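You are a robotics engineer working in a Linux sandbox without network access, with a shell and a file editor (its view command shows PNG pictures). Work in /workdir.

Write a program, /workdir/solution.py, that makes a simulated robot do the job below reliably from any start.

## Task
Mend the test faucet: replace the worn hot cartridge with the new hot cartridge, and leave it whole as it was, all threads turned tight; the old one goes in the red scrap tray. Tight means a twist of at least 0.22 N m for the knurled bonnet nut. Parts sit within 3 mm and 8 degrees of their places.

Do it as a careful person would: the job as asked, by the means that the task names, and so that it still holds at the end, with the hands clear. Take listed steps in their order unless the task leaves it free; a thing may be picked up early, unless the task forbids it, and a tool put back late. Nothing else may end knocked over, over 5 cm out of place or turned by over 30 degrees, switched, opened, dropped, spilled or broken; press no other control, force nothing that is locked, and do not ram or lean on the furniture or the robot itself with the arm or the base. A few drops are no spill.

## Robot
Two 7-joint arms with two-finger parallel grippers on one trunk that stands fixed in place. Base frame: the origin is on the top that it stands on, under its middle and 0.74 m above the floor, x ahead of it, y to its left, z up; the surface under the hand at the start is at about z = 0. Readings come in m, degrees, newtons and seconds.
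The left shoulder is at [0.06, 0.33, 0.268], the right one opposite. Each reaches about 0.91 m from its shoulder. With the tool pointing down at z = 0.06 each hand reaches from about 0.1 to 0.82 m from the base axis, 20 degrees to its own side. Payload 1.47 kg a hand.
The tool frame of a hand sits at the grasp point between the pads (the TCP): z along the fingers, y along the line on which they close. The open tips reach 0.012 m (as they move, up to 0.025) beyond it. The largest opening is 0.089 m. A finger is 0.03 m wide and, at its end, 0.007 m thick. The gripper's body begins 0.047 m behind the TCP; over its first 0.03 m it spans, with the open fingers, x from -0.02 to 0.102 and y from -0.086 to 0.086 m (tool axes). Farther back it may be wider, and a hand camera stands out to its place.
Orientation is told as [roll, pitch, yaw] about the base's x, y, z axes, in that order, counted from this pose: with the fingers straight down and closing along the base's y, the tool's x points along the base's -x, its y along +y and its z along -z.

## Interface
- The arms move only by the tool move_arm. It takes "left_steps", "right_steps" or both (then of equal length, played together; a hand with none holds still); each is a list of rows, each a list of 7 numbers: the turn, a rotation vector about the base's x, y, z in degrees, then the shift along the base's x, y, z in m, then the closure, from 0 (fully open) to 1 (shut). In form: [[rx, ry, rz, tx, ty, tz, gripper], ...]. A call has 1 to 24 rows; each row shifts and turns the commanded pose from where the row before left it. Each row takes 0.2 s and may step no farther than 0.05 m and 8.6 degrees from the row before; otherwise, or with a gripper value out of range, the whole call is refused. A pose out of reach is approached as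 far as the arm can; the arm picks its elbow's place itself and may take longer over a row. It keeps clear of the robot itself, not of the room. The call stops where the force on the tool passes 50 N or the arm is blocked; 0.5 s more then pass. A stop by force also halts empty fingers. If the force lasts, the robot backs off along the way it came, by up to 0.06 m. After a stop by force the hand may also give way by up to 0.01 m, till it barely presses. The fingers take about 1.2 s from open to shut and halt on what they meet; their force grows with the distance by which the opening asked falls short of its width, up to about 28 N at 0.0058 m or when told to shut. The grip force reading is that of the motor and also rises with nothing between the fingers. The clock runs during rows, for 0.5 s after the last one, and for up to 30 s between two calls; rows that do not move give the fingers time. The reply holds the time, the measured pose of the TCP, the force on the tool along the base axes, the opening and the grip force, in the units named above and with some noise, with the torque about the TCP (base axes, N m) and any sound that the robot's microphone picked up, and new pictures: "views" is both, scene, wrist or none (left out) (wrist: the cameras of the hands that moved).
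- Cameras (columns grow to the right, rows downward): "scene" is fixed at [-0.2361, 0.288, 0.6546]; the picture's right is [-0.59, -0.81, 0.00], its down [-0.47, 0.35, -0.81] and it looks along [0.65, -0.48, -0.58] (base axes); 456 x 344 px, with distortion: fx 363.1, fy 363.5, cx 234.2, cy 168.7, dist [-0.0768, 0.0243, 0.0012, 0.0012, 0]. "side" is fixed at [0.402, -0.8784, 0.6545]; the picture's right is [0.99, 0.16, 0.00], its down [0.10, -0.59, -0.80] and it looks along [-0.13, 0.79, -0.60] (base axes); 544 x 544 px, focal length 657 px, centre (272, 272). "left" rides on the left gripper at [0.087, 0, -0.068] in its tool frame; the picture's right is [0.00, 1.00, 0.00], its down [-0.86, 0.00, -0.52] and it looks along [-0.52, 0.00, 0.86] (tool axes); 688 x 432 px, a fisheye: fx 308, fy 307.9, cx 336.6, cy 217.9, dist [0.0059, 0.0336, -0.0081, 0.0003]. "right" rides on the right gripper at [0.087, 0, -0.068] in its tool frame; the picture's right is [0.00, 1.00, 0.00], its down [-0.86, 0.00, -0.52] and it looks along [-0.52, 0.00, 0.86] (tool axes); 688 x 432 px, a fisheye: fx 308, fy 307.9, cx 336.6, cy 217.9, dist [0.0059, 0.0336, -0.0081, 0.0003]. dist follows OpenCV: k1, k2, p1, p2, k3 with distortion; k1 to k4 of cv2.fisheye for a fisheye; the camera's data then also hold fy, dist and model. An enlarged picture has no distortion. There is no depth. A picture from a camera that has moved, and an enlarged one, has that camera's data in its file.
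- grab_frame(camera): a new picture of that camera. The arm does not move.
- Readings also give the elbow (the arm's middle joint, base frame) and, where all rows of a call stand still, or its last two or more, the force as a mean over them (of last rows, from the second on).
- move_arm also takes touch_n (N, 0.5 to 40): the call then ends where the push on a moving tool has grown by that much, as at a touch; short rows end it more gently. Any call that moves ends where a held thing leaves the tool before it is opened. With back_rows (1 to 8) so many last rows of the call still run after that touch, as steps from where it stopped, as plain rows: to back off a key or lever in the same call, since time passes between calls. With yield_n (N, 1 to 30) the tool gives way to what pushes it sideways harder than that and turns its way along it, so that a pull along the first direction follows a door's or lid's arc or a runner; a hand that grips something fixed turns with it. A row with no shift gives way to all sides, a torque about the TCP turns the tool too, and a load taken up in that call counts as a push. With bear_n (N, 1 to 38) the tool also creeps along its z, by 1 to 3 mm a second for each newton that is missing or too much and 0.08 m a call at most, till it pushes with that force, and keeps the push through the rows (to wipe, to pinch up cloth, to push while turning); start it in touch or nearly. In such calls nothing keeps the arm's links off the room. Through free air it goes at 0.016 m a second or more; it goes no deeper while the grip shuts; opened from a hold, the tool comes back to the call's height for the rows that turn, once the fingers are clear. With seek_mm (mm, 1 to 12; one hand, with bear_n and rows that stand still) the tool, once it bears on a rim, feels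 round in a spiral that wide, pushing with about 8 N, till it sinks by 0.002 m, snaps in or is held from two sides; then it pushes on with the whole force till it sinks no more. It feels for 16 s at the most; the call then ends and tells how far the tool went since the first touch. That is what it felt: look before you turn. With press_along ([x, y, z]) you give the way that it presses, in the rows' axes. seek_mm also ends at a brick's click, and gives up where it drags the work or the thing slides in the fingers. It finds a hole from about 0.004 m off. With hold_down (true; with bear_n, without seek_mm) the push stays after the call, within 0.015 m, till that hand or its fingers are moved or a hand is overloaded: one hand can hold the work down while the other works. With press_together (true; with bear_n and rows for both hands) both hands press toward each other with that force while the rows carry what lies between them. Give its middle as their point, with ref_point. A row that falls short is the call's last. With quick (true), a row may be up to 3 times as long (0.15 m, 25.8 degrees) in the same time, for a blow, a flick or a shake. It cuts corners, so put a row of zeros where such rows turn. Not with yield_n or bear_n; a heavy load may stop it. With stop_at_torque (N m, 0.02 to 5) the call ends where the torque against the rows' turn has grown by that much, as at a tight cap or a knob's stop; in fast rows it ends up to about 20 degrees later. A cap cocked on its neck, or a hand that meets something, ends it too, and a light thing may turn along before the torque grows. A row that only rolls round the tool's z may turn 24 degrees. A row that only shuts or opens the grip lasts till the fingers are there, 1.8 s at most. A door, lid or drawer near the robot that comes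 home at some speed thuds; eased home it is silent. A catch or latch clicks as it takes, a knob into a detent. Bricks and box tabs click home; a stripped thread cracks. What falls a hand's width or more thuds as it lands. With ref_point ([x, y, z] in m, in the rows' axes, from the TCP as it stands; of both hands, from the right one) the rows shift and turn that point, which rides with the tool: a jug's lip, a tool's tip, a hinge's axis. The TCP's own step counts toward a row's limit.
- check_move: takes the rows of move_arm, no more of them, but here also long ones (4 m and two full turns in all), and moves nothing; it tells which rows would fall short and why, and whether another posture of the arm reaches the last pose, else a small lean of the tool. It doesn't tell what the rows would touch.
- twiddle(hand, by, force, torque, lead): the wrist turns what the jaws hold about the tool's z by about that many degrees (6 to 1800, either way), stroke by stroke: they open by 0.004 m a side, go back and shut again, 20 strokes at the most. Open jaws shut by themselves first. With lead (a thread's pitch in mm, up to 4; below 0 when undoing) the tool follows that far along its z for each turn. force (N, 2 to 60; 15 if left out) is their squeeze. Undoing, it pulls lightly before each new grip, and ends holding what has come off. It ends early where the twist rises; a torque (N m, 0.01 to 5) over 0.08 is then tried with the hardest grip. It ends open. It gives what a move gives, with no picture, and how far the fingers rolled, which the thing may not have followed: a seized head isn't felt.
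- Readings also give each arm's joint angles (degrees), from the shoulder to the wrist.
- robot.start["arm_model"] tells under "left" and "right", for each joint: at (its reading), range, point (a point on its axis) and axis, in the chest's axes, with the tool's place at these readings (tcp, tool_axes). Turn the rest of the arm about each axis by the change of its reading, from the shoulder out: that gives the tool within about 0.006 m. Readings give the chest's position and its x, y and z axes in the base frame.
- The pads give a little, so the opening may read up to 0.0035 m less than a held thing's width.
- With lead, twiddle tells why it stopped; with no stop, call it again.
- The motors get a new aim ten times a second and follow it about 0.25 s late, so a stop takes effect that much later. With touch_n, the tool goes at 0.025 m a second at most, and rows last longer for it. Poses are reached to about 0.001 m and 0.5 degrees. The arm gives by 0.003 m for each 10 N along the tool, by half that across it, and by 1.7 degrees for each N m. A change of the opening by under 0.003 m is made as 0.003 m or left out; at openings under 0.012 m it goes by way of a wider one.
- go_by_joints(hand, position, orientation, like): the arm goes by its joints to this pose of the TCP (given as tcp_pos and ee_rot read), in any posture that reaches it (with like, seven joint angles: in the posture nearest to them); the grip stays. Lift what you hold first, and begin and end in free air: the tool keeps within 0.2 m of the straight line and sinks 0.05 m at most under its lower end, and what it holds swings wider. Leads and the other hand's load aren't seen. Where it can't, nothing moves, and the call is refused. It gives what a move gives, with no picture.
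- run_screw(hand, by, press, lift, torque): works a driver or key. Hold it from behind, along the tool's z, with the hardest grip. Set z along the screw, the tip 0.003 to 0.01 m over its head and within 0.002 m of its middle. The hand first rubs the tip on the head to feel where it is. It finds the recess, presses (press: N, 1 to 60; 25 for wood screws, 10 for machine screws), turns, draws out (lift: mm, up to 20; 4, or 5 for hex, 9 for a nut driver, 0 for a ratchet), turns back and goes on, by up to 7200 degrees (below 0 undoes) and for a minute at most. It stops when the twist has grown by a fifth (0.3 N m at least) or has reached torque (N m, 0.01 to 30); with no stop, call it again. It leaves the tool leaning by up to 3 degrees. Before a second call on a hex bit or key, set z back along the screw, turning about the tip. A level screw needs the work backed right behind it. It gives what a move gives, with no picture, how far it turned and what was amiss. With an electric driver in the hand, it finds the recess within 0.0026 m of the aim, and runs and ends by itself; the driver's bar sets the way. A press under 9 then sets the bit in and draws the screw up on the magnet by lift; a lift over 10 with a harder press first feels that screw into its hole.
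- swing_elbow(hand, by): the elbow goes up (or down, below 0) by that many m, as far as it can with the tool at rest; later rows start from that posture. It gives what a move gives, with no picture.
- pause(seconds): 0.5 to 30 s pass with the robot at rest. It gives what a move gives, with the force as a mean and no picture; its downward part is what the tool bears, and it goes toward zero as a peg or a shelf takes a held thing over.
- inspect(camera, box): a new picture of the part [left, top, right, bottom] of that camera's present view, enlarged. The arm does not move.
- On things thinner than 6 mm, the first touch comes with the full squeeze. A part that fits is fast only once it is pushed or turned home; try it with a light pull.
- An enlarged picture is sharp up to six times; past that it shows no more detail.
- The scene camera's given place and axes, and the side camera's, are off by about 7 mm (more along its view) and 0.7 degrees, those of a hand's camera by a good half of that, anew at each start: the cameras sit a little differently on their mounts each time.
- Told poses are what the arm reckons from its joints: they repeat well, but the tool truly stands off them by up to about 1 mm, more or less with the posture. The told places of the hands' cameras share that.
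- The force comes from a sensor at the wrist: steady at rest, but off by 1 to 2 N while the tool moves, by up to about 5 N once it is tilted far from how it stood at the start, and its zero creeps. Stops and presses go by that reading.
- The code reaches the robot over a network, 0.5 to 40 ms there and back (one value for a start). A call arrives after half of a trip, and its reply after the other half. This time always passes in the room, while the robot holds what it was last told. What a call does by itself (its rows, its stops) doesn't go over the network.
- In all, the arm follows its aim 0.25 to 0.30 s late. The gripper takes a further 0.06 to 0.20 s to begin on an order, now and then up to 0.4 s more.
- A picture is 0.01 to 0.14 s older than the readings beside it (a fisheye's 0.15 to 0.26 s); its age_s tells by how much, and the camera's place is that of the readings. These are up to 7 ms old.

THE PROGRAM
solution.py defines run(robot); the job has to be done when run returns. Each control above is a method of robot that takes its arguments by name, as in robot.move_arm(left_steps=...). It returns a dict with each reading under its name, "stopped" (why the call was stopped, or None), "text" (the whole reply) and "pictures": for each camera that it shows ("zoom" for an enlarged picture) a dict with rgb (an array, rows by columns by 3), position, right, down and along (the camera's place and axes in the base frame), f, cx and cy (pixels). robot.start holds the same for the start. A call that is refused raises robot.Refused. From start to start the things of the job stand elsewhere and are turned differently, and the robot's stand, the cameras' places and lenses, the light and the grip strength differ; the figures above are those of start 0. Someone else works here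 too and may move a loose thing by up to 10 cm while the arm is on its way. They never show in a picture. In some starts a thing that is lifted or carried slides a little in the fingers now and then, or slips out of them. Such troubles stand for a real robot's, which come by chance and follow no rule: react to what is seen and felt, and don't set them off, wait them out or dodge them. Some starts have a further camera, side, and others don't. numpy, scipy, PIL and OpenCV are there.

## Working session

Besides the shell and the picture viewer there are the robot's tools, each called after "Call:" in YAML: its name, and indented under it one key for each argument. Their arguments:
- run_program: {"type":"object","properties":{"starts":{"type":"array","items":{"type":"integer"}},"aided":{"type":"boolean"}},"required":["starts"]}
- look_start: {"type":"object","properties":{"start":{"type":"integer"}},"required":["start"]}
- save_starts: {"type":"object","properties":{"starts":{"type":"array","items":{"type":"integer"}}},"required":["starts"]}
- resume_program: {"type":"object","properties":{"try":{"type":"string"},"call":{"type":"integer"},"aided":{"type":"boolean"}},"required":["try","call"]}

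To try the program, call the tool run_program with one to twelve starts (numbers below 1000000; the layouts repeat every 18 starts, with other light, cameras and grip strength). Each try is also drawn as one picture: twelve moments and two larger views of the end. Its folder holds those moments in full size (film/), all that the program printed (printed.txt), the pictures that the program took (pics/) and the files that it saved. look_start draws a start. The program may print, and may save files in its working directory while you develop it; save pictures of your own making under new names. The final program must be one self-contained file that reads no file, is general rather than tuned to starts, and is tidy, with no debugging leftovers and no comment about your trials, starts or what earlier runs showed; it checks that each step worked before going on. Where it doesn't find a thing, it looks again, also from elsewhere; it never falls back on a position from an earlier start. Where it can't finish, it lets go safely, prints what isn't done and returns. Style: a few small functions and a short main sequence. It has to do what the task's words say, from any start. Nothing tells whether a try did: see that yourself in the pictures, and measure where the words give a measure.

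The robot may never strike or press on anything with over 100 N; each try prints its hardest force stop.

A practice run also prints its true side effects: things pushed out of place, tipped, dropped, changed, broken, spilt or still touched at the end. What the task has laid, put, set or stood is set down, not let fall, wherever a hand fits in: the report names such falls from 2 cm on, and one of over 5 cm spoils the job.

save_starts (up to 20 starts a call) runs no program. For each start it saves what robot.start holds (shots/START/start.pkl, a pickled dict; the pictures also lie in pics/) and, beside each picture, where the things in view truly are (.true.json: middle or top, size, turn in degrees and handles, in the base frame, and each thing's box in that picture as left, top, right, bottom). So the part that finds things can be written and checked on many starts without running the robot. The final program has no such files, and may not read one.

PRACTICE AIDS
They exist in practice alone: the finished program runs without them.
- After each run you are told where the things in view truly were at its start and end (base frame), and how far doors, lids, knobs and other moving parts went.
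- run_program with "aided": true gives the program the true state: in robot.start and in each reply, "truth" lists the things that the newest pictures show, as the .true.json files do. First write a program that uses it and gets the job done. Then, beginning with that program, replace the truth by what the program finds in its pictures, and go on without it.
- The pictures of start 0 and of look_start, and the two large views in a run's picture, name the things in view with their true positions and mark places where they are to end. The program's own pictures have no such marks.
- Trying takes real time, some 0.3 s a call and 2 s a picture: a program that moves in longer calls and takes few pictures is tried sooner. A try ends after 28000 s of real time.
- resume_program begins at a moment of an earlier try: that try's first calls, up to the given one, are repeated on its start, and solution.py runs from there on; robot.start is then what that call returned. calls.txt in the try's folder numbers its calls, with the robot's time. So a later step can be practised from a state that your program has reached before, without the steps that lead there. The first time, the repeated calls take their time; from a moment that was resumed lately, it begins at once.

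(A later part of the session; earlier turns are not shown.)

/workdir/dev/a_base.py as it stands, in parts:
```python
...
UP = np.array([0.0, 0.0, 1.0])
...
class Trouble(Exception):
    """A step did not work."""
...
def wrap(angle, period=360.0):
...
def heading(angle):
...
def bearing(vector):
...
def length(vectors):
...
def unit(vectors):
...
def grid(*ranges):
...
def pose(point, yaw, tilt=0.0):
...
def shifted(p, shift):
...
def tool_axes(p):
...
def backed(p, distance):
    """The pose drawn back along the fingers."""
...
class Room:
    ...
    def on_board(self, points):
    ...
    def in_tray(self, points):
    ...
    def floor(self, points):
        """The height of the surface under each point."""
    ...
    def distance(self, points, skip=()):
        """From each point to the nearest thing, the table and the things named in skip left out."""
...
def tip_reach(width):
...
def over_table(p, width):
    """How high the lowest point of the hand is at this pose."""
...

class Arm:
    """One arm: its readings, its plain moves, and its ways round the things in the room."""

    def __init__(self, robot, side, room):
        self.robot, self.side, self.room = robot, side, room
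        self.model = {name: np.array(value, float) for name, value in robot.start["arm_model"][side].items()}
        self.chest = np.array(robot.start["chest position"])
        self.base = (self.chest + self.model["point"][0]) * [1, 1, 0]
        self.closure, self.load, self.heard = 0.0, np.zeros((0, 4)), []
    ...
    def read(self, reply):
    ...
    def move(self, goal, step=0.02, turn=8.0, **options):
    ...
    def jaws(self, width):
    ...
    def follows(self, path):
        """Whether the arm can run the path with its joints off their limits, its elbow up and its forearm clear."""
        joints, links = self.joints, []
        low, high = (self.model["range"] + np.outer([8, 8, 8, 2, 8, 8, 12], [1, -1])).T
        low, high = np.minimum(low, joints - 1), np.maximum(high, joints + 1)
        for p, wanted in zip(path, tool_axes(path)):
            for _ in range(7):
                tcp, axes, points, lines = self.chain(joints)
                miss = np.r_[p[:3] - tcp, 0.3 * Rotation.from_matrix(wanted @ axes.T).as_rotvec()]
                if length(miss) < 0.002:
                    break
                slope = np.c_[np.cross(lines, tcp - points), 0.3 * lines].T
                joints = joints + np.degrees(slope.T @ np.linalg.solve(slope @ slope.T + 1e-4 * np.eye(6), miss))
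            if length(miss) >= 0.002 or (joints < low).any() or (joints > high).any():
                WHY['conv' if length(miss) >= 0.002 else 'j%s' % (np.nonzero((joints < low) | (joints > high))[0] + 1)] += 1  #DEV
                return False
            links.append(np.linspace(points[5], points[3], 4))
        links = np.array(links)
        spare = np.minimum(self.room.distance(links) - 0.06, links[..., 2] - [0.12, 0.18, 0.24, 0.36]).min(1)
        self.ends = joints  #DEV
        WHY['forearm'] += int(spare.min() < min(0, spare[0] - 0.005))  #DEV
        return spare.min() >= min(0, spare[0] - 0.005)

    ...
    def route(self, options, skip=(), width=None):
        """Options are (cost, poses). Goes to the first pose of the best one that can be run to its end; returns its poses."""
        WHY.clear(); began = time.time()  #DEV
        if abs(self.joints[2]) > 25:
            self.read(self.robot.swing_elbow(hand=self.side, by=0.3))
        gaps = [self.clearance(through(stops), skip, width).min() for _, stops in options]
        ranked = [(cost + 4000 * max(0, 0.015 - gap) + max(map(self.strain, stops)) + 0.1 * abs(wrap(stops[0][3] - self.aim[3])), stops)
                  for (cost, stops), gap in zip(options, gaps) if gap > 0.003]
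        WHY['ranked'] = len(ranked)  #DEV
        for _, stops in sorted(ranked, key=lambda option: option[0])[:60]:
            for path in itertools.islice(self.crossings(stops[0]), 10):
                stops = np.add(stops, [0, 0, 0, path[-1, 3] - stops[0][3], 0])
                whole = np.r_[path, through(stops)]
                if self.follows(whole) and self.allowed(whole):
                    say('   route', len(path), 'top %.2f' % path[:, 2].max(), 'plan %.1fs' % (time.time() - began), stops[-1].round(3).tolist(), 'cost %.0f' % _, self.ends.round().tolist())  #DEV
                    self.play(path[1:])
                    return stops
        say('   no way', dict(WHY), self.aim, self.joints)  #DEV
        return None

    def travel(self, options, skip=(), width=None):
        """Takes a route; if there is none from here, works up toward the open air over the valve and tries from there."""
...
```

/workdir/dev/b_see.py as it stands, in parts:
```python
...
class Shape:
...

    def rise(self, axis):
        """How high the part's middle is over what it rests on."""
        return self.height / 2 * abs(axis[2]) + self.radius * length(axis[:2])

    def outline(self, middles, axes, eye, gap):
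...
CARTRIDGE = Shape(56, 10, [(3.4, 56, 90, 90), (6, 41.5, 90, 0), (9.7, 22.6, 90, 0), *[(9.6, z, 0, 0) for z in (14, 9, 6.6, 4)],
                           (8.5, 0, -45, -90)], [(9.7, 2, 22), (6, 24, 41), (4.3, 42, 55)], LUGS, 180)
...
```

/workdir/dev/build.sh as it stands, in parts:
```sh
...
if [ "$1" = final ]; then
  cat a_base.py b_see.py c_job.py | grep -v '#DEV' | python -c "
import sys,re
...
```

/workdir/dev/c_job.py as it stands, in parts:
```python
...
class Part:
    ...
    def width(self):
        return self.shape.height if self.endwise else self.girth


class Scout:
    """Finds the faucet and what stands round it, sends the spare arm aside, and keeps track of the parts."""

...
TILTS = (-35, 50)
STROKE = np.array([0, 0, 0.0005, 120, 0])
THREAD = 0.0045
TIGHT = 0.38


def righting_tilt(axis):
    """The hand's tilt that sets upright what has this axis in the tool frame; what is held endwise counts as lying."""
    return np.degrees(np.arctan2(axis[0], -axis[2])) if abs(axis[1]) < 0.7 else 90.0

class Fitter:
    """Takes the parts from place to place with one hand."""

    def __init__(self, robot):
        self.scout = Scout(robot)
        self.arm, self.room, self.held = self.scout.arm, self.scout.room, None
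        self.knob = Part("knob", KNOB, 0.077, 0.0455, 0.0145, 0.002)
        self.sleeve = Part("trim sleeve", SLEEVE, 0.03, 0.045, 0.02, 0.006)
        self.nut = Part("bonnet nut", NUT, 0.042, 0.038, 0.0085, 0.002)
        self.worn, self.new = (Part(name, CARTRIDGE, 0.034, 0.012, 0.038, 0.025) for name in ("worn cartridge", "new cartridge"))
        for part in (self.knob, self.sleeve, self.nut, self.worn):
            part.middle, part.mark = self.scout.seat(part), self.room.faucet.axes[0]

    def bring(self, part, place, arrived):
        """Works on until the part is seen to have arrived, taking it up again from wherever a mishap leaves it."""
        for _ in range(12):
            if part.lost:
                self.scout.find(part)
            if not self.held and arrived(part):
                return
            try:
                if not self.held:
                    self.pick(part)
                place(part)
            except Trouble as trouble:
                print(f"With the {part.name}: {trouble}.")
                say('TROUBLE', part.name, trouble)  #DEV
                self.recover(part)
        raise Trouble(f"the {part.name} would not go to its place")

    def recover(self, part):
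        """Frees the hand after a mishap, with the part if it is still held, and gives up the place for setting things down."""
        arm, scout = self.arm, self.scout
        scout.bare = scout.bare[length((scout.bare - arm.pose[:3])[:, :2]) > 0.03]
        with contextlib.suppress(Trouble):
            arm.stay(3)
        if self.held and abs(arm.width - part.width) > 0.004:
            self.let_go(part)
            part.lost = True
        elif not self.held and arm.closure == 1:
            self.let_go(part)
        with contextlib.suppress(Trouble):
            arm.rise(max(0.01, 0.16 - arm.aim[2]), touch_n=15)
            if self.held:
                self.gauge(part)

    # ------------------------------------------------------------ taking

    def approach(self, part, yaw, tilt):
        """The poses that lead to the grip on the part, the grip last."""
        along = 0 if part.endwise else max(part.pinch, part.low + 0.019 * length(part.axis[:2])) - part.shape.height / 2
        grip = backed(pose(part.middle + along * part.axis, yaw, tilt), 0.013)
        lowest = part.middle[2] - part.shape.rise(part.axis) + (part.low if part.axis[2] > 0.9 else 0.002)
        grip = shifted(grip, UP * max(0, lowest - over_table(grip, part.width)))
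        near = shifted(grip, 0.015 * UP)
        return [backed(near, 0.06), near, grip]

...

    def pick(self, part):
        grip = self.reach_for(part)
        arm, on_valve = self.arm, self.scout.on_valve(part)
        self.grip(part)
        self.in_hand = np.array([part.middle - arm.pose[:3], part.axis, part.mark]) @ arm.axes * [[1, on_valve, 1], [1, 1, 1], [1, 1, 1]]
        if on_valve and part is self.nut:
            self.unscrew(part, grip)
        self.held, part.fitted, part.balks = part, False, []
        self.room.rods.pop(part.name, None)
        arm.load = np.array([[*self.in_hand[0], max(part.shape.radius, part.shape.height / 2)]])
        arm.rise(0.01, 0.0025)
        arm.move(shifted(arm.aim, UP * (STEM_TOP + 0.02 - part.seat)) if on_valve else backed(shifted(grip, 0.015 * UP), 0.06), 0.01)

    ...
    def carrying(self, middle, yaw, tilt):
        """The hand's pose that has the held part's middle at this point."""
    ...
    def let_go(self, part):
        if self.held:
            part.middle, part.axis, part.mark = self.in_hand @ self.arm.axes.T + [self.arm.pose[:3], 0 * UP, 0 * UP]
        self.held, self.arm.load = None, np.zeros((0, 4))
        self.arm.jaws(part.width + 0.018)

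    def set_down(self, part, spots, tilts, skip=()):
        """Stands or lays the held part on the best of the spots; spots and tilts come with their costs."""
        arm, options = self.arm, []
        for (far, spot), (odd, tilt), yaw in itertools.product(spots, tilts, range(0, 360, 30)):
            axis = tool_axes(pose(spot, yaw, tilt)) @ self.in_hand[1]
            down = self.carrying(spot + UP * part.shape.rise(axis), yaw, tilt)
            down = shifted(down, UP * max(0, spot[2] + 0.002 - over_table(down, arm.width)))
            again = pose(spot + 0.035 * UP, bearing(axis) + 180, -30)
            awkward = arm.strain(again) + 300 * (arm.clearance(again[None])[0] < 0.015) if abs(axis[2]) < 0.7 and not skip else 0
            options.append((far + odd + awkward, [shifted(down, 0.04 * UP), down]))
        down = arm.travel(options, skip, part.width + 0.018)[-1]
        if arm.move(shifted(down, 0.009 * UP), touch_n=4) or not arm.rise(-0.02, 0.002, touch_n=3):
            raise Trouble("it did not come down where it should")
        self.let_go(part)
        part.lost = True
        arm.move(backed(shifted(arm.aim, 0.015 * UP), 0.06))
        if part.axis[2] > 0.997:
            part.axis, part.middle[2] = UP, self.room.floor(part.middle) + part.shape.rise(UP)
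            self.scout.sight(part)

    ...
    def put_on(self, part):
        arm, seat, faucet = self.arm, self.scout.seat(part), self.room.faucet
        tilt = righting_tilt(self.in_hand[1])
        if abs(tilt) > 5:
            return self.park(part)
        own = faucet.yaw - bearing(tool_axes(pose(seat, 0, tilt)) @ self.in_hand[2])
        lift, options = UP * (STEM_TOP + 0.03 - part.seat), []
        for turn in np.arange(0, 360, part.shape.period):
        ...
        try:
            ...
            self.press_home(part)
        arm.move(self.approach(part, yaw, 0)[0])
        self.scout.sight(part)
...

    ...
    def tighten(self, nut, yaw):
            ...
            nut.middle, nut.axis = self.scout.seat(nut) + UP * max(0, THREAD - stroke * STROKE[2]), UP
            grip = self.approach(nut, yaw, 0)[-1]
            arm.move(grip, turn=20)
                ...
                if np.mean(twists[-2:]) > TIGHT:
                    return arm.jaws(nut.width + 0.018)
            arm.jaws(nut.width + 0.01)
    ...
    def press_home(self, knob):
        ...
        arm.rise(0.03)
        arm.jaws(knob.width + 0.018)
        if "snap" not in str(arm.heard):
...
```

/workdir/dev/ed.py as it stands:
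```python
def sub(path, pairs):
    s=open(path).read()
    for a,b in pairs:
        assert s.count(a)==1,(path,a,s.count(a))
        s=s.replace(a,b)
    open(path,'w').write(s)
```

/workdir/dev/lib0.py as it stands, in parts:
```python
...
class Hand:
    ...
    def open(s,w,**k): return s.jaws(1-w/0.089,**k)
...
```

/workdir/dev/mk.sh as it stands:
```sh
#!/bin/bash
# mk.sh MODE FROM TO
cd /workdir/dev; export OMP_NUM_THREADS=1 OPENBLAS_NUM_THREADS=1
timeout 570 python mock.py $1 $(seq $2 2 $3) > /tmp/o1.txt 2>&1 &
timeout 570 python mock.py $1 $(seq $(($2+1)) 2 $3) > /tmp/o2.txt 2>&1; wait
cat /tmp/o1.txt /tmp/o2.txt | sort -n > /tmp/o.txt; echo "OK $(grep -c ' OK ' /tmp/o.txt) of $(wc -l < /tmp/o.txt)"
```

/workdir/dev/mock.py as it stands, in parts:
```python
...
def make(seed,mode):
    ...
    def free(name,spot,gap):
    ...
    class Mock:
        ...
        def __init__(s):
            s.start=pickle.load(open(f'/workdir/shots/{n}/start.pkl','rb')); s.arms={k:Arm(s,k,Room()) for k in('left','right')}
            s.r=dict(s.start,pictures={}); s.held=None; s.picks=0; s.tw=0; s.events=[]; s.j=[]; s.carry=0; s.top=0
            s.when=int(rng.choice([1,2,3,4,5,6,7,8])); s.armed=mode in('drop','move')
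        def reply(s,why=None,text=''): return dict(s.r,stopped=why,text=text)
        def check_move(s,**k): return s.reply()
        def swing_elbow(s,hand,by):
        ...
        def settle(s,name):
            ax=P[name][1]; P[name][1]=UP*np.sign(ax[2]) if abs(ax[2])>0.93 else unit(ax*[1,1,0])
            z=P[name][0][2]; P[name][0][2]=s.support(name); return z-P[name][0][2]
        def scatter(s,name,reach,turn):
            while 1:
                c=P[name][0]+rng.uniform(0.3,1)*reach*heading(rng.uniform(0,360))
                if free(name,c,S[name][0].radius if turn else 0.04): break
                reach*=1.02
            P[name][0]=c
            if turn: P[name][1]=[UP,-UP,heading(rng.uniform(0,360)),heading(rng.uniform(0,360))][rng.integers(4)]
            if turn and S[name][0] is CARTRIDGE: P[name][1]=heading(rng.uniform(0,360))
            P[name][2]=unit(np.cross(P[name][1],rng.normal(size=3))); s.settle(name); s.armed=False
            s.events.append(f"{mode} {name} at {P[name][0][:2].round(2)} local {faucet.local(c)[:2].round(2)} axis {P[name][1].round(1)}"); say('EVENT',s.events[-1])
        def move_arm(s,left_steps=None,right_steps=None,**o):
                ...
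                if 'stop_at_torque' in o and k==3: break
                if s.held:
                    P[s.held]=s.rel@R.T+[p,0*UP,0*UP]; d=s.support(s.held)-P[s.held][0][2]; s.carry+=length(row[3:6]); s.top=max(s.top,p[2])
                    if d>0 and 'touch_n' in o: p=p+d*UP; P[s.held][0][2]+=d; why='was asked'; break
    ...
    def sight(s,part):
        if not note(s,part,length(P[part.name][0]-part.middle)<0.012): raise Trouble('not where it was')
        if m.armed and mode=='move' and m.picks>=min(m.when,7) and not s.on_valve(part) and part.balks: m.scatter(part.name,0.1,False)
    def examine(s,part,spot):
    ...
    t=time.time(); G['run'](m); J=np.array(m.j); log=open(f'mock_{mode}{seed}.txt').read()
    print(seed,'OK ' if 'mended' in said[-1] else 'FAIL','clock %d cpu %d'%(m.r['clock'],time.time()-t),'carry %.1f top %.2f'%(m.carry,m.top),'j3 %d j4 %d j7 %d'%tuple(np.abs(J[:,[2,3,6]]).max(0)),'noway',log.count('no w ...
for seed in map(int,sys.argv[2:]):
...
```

```bash
cd /workdir/dev; python - <<'E'
from ed import sub
sub('a_base.py',[
('''        low, high = (self.model["range"] + np.outer([8, 8, 8, 2, 8, 8, 12], [1, -1])).T''','''        low, high = (self.model["range"] + np.outer([8, 8, 95, 3, 8, 8, 12], [1, -1])).T'''),
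('if abs(self.joints[2]) > 25:','if 25 < abs(self.joints[2]) < 90:'),
('for (cost, stops), gap in zip(options, gaps) if gap > 0.003]','for (cost, stops), gap in zip(options, gaps) if gap > 0.001]'),
])
sub('b_see.py',[
('''    def rise(self, axis):
        """How high the part's middle is over what it rests on."""
        return self.height / 2 * abs(axis[2]) + self.radius * length(axis[:2])
''','''    def rise(self, axis, way=UP):
        """How high the part's middle is over what it rests on, or how far the part reaches another way."""
        return self.height / 2 * abs(axis @ way) + self.radius * length(np.cross(axis, way))
''')])
s=open('c_job.py').read()
a=s.index('    def approach(self'); b=s.index('    def pick(self, part)')
s=s[:a]+'''    def approach(self, part, yaw, tilt=0, aside=0):
        """The poses that lead to the grip on the part, the grip last."""
        along = 0 if part.endwise else max(part.pinch, part.low + 0.019 * length(part.axis[:2])) - part.shape.height / 2
        lowest = part.middle[2] - part.shape.rise(part.axis) + (part.low if part.axis[2] > 0.9 else 0.002)
        grip = kept_over(backed(pose(part.middle + along * part.axis + aside * heading(yaw), yaw, tilt), 0.013), lowest, part.width)
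        return [drawn_off(grip), shifted(grip, 0.015 * UP), grip]

    def grips(self, part):
        """The ways to take the part, as options for travel; best are those from which it can be set upright."""
        on_valve, level = self.scout.on_valve(part), abs(part.axis[2]) > 0.97
        first, step = (bearing(part.mark), 45 if part is self.knob else 15) if level else (bearing(part.axis) + 90 * part.endwise, 180)
        tilts = [0] if on_valve else [0, -10, -20, -30, 10, 20, 30, 45]
        asides = [0, -0.008, 0.008] if part.balks and not on_valve and (level or part.endwise) else [0]
        for yaw, tilt, aside in itertools.product(first + np.arange(0, 360, step), tilts, asides):
            stops = self.approach(part, yaw, tilt, aside)
            stops += [stops[-1] + STROKE] * int(on_valve and part is self.nut)
            upright = righting_tilt(part.axis @ tool_axes(stops[-1]))
            awry = abs(wrap((yaw + stops[-1][3]) / 2 - bearing(part.mark), 180 if part.shape is CARTRIDGE else 360))
            cost = 0.3 * awry + abs(tilt) + 2000 * abs(aside) + 200 * (abs(upright) > 5) + 5 * abs(upright - np.clip(upright, *TILTS))
            yield cost + 150 * sum(abs(wrap(yaw - balk, 180)) < 40 for balk in part.balks), stops

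    def under(self, part):
        """The names of the part and of what it is on or in, which the fingers may come close to."""
        room, middle = self.room, part.middle
        things = {"tray": room.in_tray(middle), "board": room.on_board(middle), "valve": length((middle - room.faucet.origin)[:2]) < 0.04}
        return [part.name, *(name for name in things if things[name])]

    def reach_for(self, part):
        """Brings the open fingers round the part, after a last look at it."""
        arm, middle, mark = self.arm, part.middle, part.mark
        part.endwise = abs(part.axis[2]) < 0.5 and len(part.balks) % 3 == 1
        arm.jaws(part.width + PLAY)
        try:
            stops = arm.travel(list(self.grips(part)), self.under(part))
        except Trouble:
            part.balk(np.nan)
            raise
        self.scout.sight(part)
        turned = wrap(bearing(part.mark) - bearing(mark)) * (part is self.knob and part.axis[2] > 0.97)
        if length((part.middle - middle)[:2]) > 0.004 or abs(turned) > 8:
            raise Trouble("it has been moved")
        above, near, grip = stops[:3] + pose(part.middle - middle, turned)
        arm.move(above)
        if arm.move(near, touch_n=6) or arm.move(grip, 0.004, touch_n=6) and arm.pose[2] - grip[2] > 0.004:
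            part.balk(grip[3])
            raise Trouble("the fingers met something on their way down")

    def pushes(self, part):
        """The ways to push the part along with the shut fingertips, as options for travel; best are those toward open ground."""
        rise = part.shape.rise(part.axis)
        for way in range(0, 360, 15):
            track = part.middle + np.outer([0, PUSH / 3, PUSH], heading(way))
            gaps = np.minimum(*(self.room.distance(track + UP * height, self.under(part)) for height in (0, 0.09)))
            cost = 20000 * max(0, gaps[0] - gaps[1]) + 4000 * max(0, 0.08 - gaps[2]) + 1000 * max(0, 0.25 - length(track[2] - self.arm.base))
            for (turn, tilt), low in itertools.product(PUSHING_HANDS, (0.004 - rise, rise - 0.01)):
                behind = part.shape.rise(part.axis, heading(way)) + (0.011 if turn % 180 else 0.016)
                tip = pose(part.middle + UP * low - (behind + 0.003) * heading(way), way + turn, tilt)
                start = kept_over(backed(tip, tip_reach(0)), tip[2], 0)
                yield cost + abs(tilt) + 500 * low + 100 * self.random.random(), [drawn_off(start), start, shifted(start, track[2] - track[0])]

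    def push_clear(self, part):
        """Pushes a part that the fingers cannot get round to where there is more room."""
        arm = self.arm
        part.balk(np.nan)
        arm.jaws(0)
        _, start, end = arm.travel(list(self.pushes(part)), self.under(part))
        if not arm.move(start, 0.01, touch_n=6):
            arm.move(end, 0.01, touch_n=8)
            part.middle = part.middle + (arm.aim - start)[:3]
            arm.move(arm.aim + 0.15 * (start - end))
        arm.move(drawn_off(arm.aim))

'''+s[b:]
open('c_job.py','w').write(s)
sub('c_job.py',[
('''        return self.shape.height if self.endwise else self.girth
''','''        return self.shape.height if self.endwise else self.girth

    def balk(self, yaw):
        self.lost, self.balks = True, self.balks + [yaw]
'''),
('''TIGHT = 0.38
''','''TIGHT = 0.38
PLAY = 0.015
PUSH = 0.05
PUSHING_HANDS = [(0, 0), (0, -30), (180, 0), (180, 30), (180, 50), *itertools.product((90, 270), (0, -30, 30, 50))]
'''),
('''class Fitter:''','''def drawn_off(p):
    """The pose from which the hand comes in to this one, and to which it leaves."""
    return backed(shifted(p, 0.015 * UP), 0.06)


class Fitter:'''),
('''        self.arm, self.room, self.held = self.scout.arm, self.scout.room, None
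''','''        self.arm, self.room, self.held, self.random = self.scout.arm, self.scout.room, None, np.random.default_rng(0)
'''),
('for _ in range(12):\n            if part.lost','for _ in range(24):\n            if part.lost'),
('''                if not self.held:
                    self.pick(part)
                place(part)
''','''                if self.held:
                    place(part)
                elif len(part.balks) % 3 == 2 and not self.scout.on_valve(part):
                    self.push_clear(part)
                else:
                    self.pick(part)
'''),
('''        grip = self.reach_for(part)
        arm, on_valve = self.arm, self.scout.on_valve(part)
''','''        self.reach_for(part)
        arm, grip, on_valve = self.arm, self.arm.aim, self.scout.on_valve(part)
'''),
('if on_valve else backed(shifted(grip, 0.015 * UP), 0.06), 0.01)','if on_valve else drawn_off(grip), 0.01)'),
('''        self.arm.jaws(part.width + 0.018)''','''        self.arm.jaws(part.width + PLAY)'''),
('''            down = self.carrying(spot + UP * part.shape.rise(axis), yaw, tilt)
            down = shifted(down, UP * max(0, spot[2] + 0.002 - over_table(down, arm.width)))
''','''            down = kept_over(self.carrying(spot + UP * part.shape.rise(axis), yaw, tilt), spot[2] + 0.002, arm.width)
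'''),
('skip, part.width + 0.018)','skip, part.width + PLAY)'),
('arm.move(backed(shifted(arm.aim, 0.015 * UP), 0.06))','arm.move(drawn_off(arm.aim))'),
('arm.move(self.approach(part, yaw, 0)[0])','arm.move(self.approach(part, yaw)[0])'),
('self.approach(nut, yaw, 0)[-1]','self.approach(nut, yaw)[-1]'),
('return arm.jaws(nut.width + 0.018)','return arm.jaws(nut.width + PLAY)'),
('arm.jaws(knob.width + 0.018)','arm.jaws(knob.width + PLAY)'),
])
sub('a_base.py',[('''class Arm:''','''def kept_over(p, height, width):
    """The pose, raised as far as it takes to have all of the hand over this height."""
    return shifted(p, UP * max(0, height - over_table(p, width)))


class Arm:''')])
sub('mock.py',[
('''                if free(name,c,S[name][0].radius if turn else 0.04): break
                reach*=1.02
            P[name][0]=c
            if turn: P[name][1]=[UP,-UP,heading(rng.uniform(0,360)),heading(rng.uniform(0,360))][rng.integers(4)]
            if turn and S[name][0] is CARTRIDGE: P[name][1]=heading(rng.uniform(0,360))
''','''                ax=P[name][1]
                if turn: ax=[UP,-UP,heading(rng.uniform(0,360)),heading(rng.uniform(0,360))][rng.integers(2*(S[name][0] is CARTRIDGE),4)]
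                if s.fits(name,c,ax) if turn else free(name,c,0.04): break
                reach*=1.02
            P[name][0]=c; P[name][1]=ax
'''),
('''        def scatter(''','''        def fits(s,name,c,ax):
            sh=S[name][0]; c=c*[1,1,0]+UP*(true.floor(c)+sh.rise(ax)); k=np.linspace(0,360,24)
            if abs(ax[2])>.9: pts=c+sh.radius*heading(k)
            else: n=np.cross(ax,UP); pts=c+grid(np.linspace(-1,1,5)*sh.height/2,[-sh.radius,sh.radius])@np.array([ax,n])
            skip=['board']*int(true.on_board(c))+['tray']*int(true.in_tray(c))
            return true.distance(pts,skip).min()>0 and length((pts-holder)[:,:2]).min()>0.02 and all(length((pts-P[k][0])[:,:2]).min()>S[k][0].radius for k in P if k!=name) and (true.in_tray(pts)==true.in_tray(c)).all()
        def scatter('''),
('''                if s.held:
                    P[s.held]=''','''                tip=p+0.025*R[:,2]
                if not s.held and row[6]==1 and o.get('touch_n')==8:
                    nm=s.part.name; d=unit(row[3:6])
                    if (P[nm][0]-tip)@d<S[nm][0].rise(P[nm][1],d)+0.013:
                        for _ in range(30):
                            c=P[nm][0]+row[3:6]+rng.normal(size=3)*[.002,.002,0]; ax=Rotation.from_euler('z',rng.normal()*6,degrees=True).apply(P[nm][1])
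                            if s.fits(nm,c,ax): P[nm][2]=unit(np.cross(np.cross(ax,P[nm][2]),ax)); P[nm][0],P[nm][1]=c,ax; s.settle(nm); break
                        else: why='was asked'; break
                    if k==0: s.events.append('push')
                if s.held:
                    P[s.held]='''),
("[x[:70] for x in said[:-1][:4]],said[-1][:90]*","''.join({'n':'N'}.get(x[-20],'') or ('S' if 'left the' in x else 'W' if 'clear way' in x else 'J' if 'limit' in x else '?') for x in said[:-1]),said[-1][11:55]*"),
("' '.join(m.events)","' '.join(m.events[max([0]+[i for i,e in enumerate(m.events) if e.startswith(mode)]):][:7])"),
("not s.on_valve(part) and part.balks:","not s.on_valve(part) and s.arm.width>0.02 and not getattr(m,'fresh',0):"),
("                s.held=None\n            elif","                s.held=None; s.fresh=1\n            elif"),
("        def check_move(s,**k): return s.reply()","        def check_move(s,**k): s.fresh=0; return s.reply()"),
])
E
./build.sh dev; ./mk.sh drop 0 143; grep "FAIL\|FALL" /tmp/o.txt | cut -c1-300 | head -40
```

```text
1198 ../solution.py
OK 85 of 103
7 FAIL clock 533 cpu 15 carry 3.3 top 0.20 j3 69 j4 174 j7 141 noway 44 | drop trim sleeve at [ 0.29 -0.21] local [0.08 0.02] axis [-0.7 -0.7  0. ] | SWWWWWWWWWWWWWWWWWWWWWW  the trim sleeve would not go to its place. 
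10 FAIL clock 477 cpu 26 carry 5.0 top 0.24 j3 79 j4 177 j7 176 noway 12 | drop trim sleeve at [ 0.22 -0.1 ] local [ 0.05 -0.08] axis [ 0.9 -0.4  0. ] push push trim@[ 0.54 -0.18]L trim@[ 0.54 -0.18] | SWWWW  the trim sleeve is nowhere to be seen. Not 
12 FAIL clock 541 cpu 14 carry 2.7 top 0.24 j3 41 j4 175 j7 140 noway 32 | drop new cartridge at [ 0.25 -0.2 ] local [ 0.14 -0.09] axis [0.1 1.  0. ] push | SWWWWWWWWWWWWWWW  the new cartridge would not go to its place
13 FAIL clock 387 cpu 25 carry 4.2 top 0.24 j3 51 j4 169 j7 177 noway 6 | drop knob at [ 0.19 -0.06] local [-0.05 -0.08] axis [ 0.8 -0.5  0. ] knob@[0.25 0.11]L knob@[0.16 0.13] | SW  the knob is nowhere to be seen. Not done: f
19 FAIL clock 382 cpu 61 carry 4.0 top 0.35 j3 110 j4 164 j7 174 noway 57 | drop new cartridge at [0.27 0.  ] local [0.01 0.08] axis [-0.9  0.4  0. ] push new @[ 0.56 -0.3 ]L new @[ 0.56 -0.3 ] new @[ 0.56 -0.3 ] | SWWWWWWWWWWWWWWWW  the new cartridge would not go to its place
21 FAIL clock 493 cpu 14 carry 1.6 top 0.24 j3 32 j4 170 j7 165 noway 44 | drop worn cartridge at [ 0.29 -0.17] local [ 0.1  -0.09] axis [-0.5 -0.9  0. ] | SWWWWWWWWWWWWWWWWWWWWWW  the worn cartridge would not go to its plac
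28 FAIL clock 296 cpu 21 carry 3.0 top 0.24 j3 44 j4 170 j7 177 noway 3 | drop new cartridge at [ 0.51 -0.13] local [0.27 0.1 ] axis [ 1.  -0.3  0. ] new @[ 0.54 -0.18] | S  the new cartridge is nowhere to be seen. No
50 FAIL clock 400 cpu 78 carry 4.5 top 0.32 j3 119 j4 171 j7 166 noway 46 | drop trim sleeve at [ 0.24 -0.01] local [-0.05 -0.01] axis [ 1.  -0.1  0. ] push trim@[ 0.37 -0.3 ]L trim@[ 0.57 -0.22] trim@[ 0.57 -0.15] | SWWWWWWWWWWWWWWWW  the trim sleeve would not go to its place. 
63 FAIL clock 459 cpu 12 carry 1.2 top 0.24 j3 80 j4 171 j7 147 noway 36 | drop worn cartridge at [0.38 0.2 ] local [ 0.06 -0.05] axis [ 1.  -0.1  0. ] push push push push | SWWWWWWWWWWWWWWWWWW  the worn cartridge would not go to its plac
72 FAIL clock 378 cpu 36 carry 4.2 top 0.46 j3 126 j4 171 j7 190 noway 68 | drop knob at [0.28 0.11] local [-0.11  0.11] axis [-0.4  0.9  0. ] knob@[0.24 0.11] | SWWWWWWWWWWWWWWWWWWW  the knob would not go to its place. Not don
74 FAIL clock 224 cpu 74 carry 1.1 top 0.16 j3 66 j4 166 j7 186 noway 23 | drop trim sleeve at [0.5  0.34] local [-0.12 -0.06] axis [-1.  -0.1  0. ] trim@[0.58 0.34]L trim@[0.58 0.34] | SW  the bonnet nut is nowhere to be seen. Not d
95 FAIL clock 486 cpu 18 carry 1.3 top 0.20 j3 39 j4 168 j7 150 noway 42 | drop worn cartridge at [ 0.34 -0.33] local [0.2  0.07] axis [-0.  1.  0.] push | SWWWWWWWWWWWWWWWWWWWWW  the worn cartridge would not go to its plac
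101 FAIL clock 454 cpu 13 carry 1.3 top 0.24 j3 41 j4 170 j7 162 noway 32 | drop worn cartridge at [0.3  0.18] local [ 0.13 -0.08] axis [-1. -0.  0.] push | SWWWWWWWWWWWWWWW  the worn cartridge would not go to its plac
103 FAIL clock 297 cpu 85 carry 2.9 top 0.24 j3 51 j4 169 j7 175 noway 23 | drop new cartridge at [ 0.24 -0.15] local [ 0.04 -0.1 ] axis [0.8 0.6 0. ] new @[0.17 0.16]L new @[0.17 0.16] | SW  the new cartridge is nowhere to be seen. No
125 FAIL clock 443 cpu 15 carry 1.3 top 0.24 j3 81 j4 161 j7 162 noway 40 | drop worn cartridge at [0.37 0.18] local [ 0.08 -0.04] axis [-0.9  0.5  0. ] | SWWWWWWWWWWWWWWWWWWW  the worn cartridge would not go to its plac
129 FAIL clock 478 cpu 14 carry 2.3 top 0.24 j3 36 j4 172 j7 165 noway 42 | drop new cartridge at [ 0.3  -0.11] local [ 0.06 -0.04] axis [-0.6  0.8  0. ] push | SWWWWWWWWWWWWWWWWWWWWW  the new cartridge would not go to its place
135 FAIL clock 470 cpu 17 carry 1.3 top 0.24 j3 42 j4 165 j7 147 noway 42 | drop worn cartridge at [0.28 0.14] local [ 0.17 -0.07] axis [-0.8 -0.5  0. ] push | SWWWWWWWWWWWWWWWWWWWWW  the worn cartridge would not go to its plac
137 FAIL clock 440 cpu 14 carry 1.4 top 0.24 j3 42 j4 171 j7 162 noway 42 | drop worn cartridge at [0.32 0.15] local [ 0.14 -0.05] axis [-0.5 -0.9  0. ] push | SWWWWWWWWWWWWWWWWWWWWW  the worn cartridge would not go to its plac
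```

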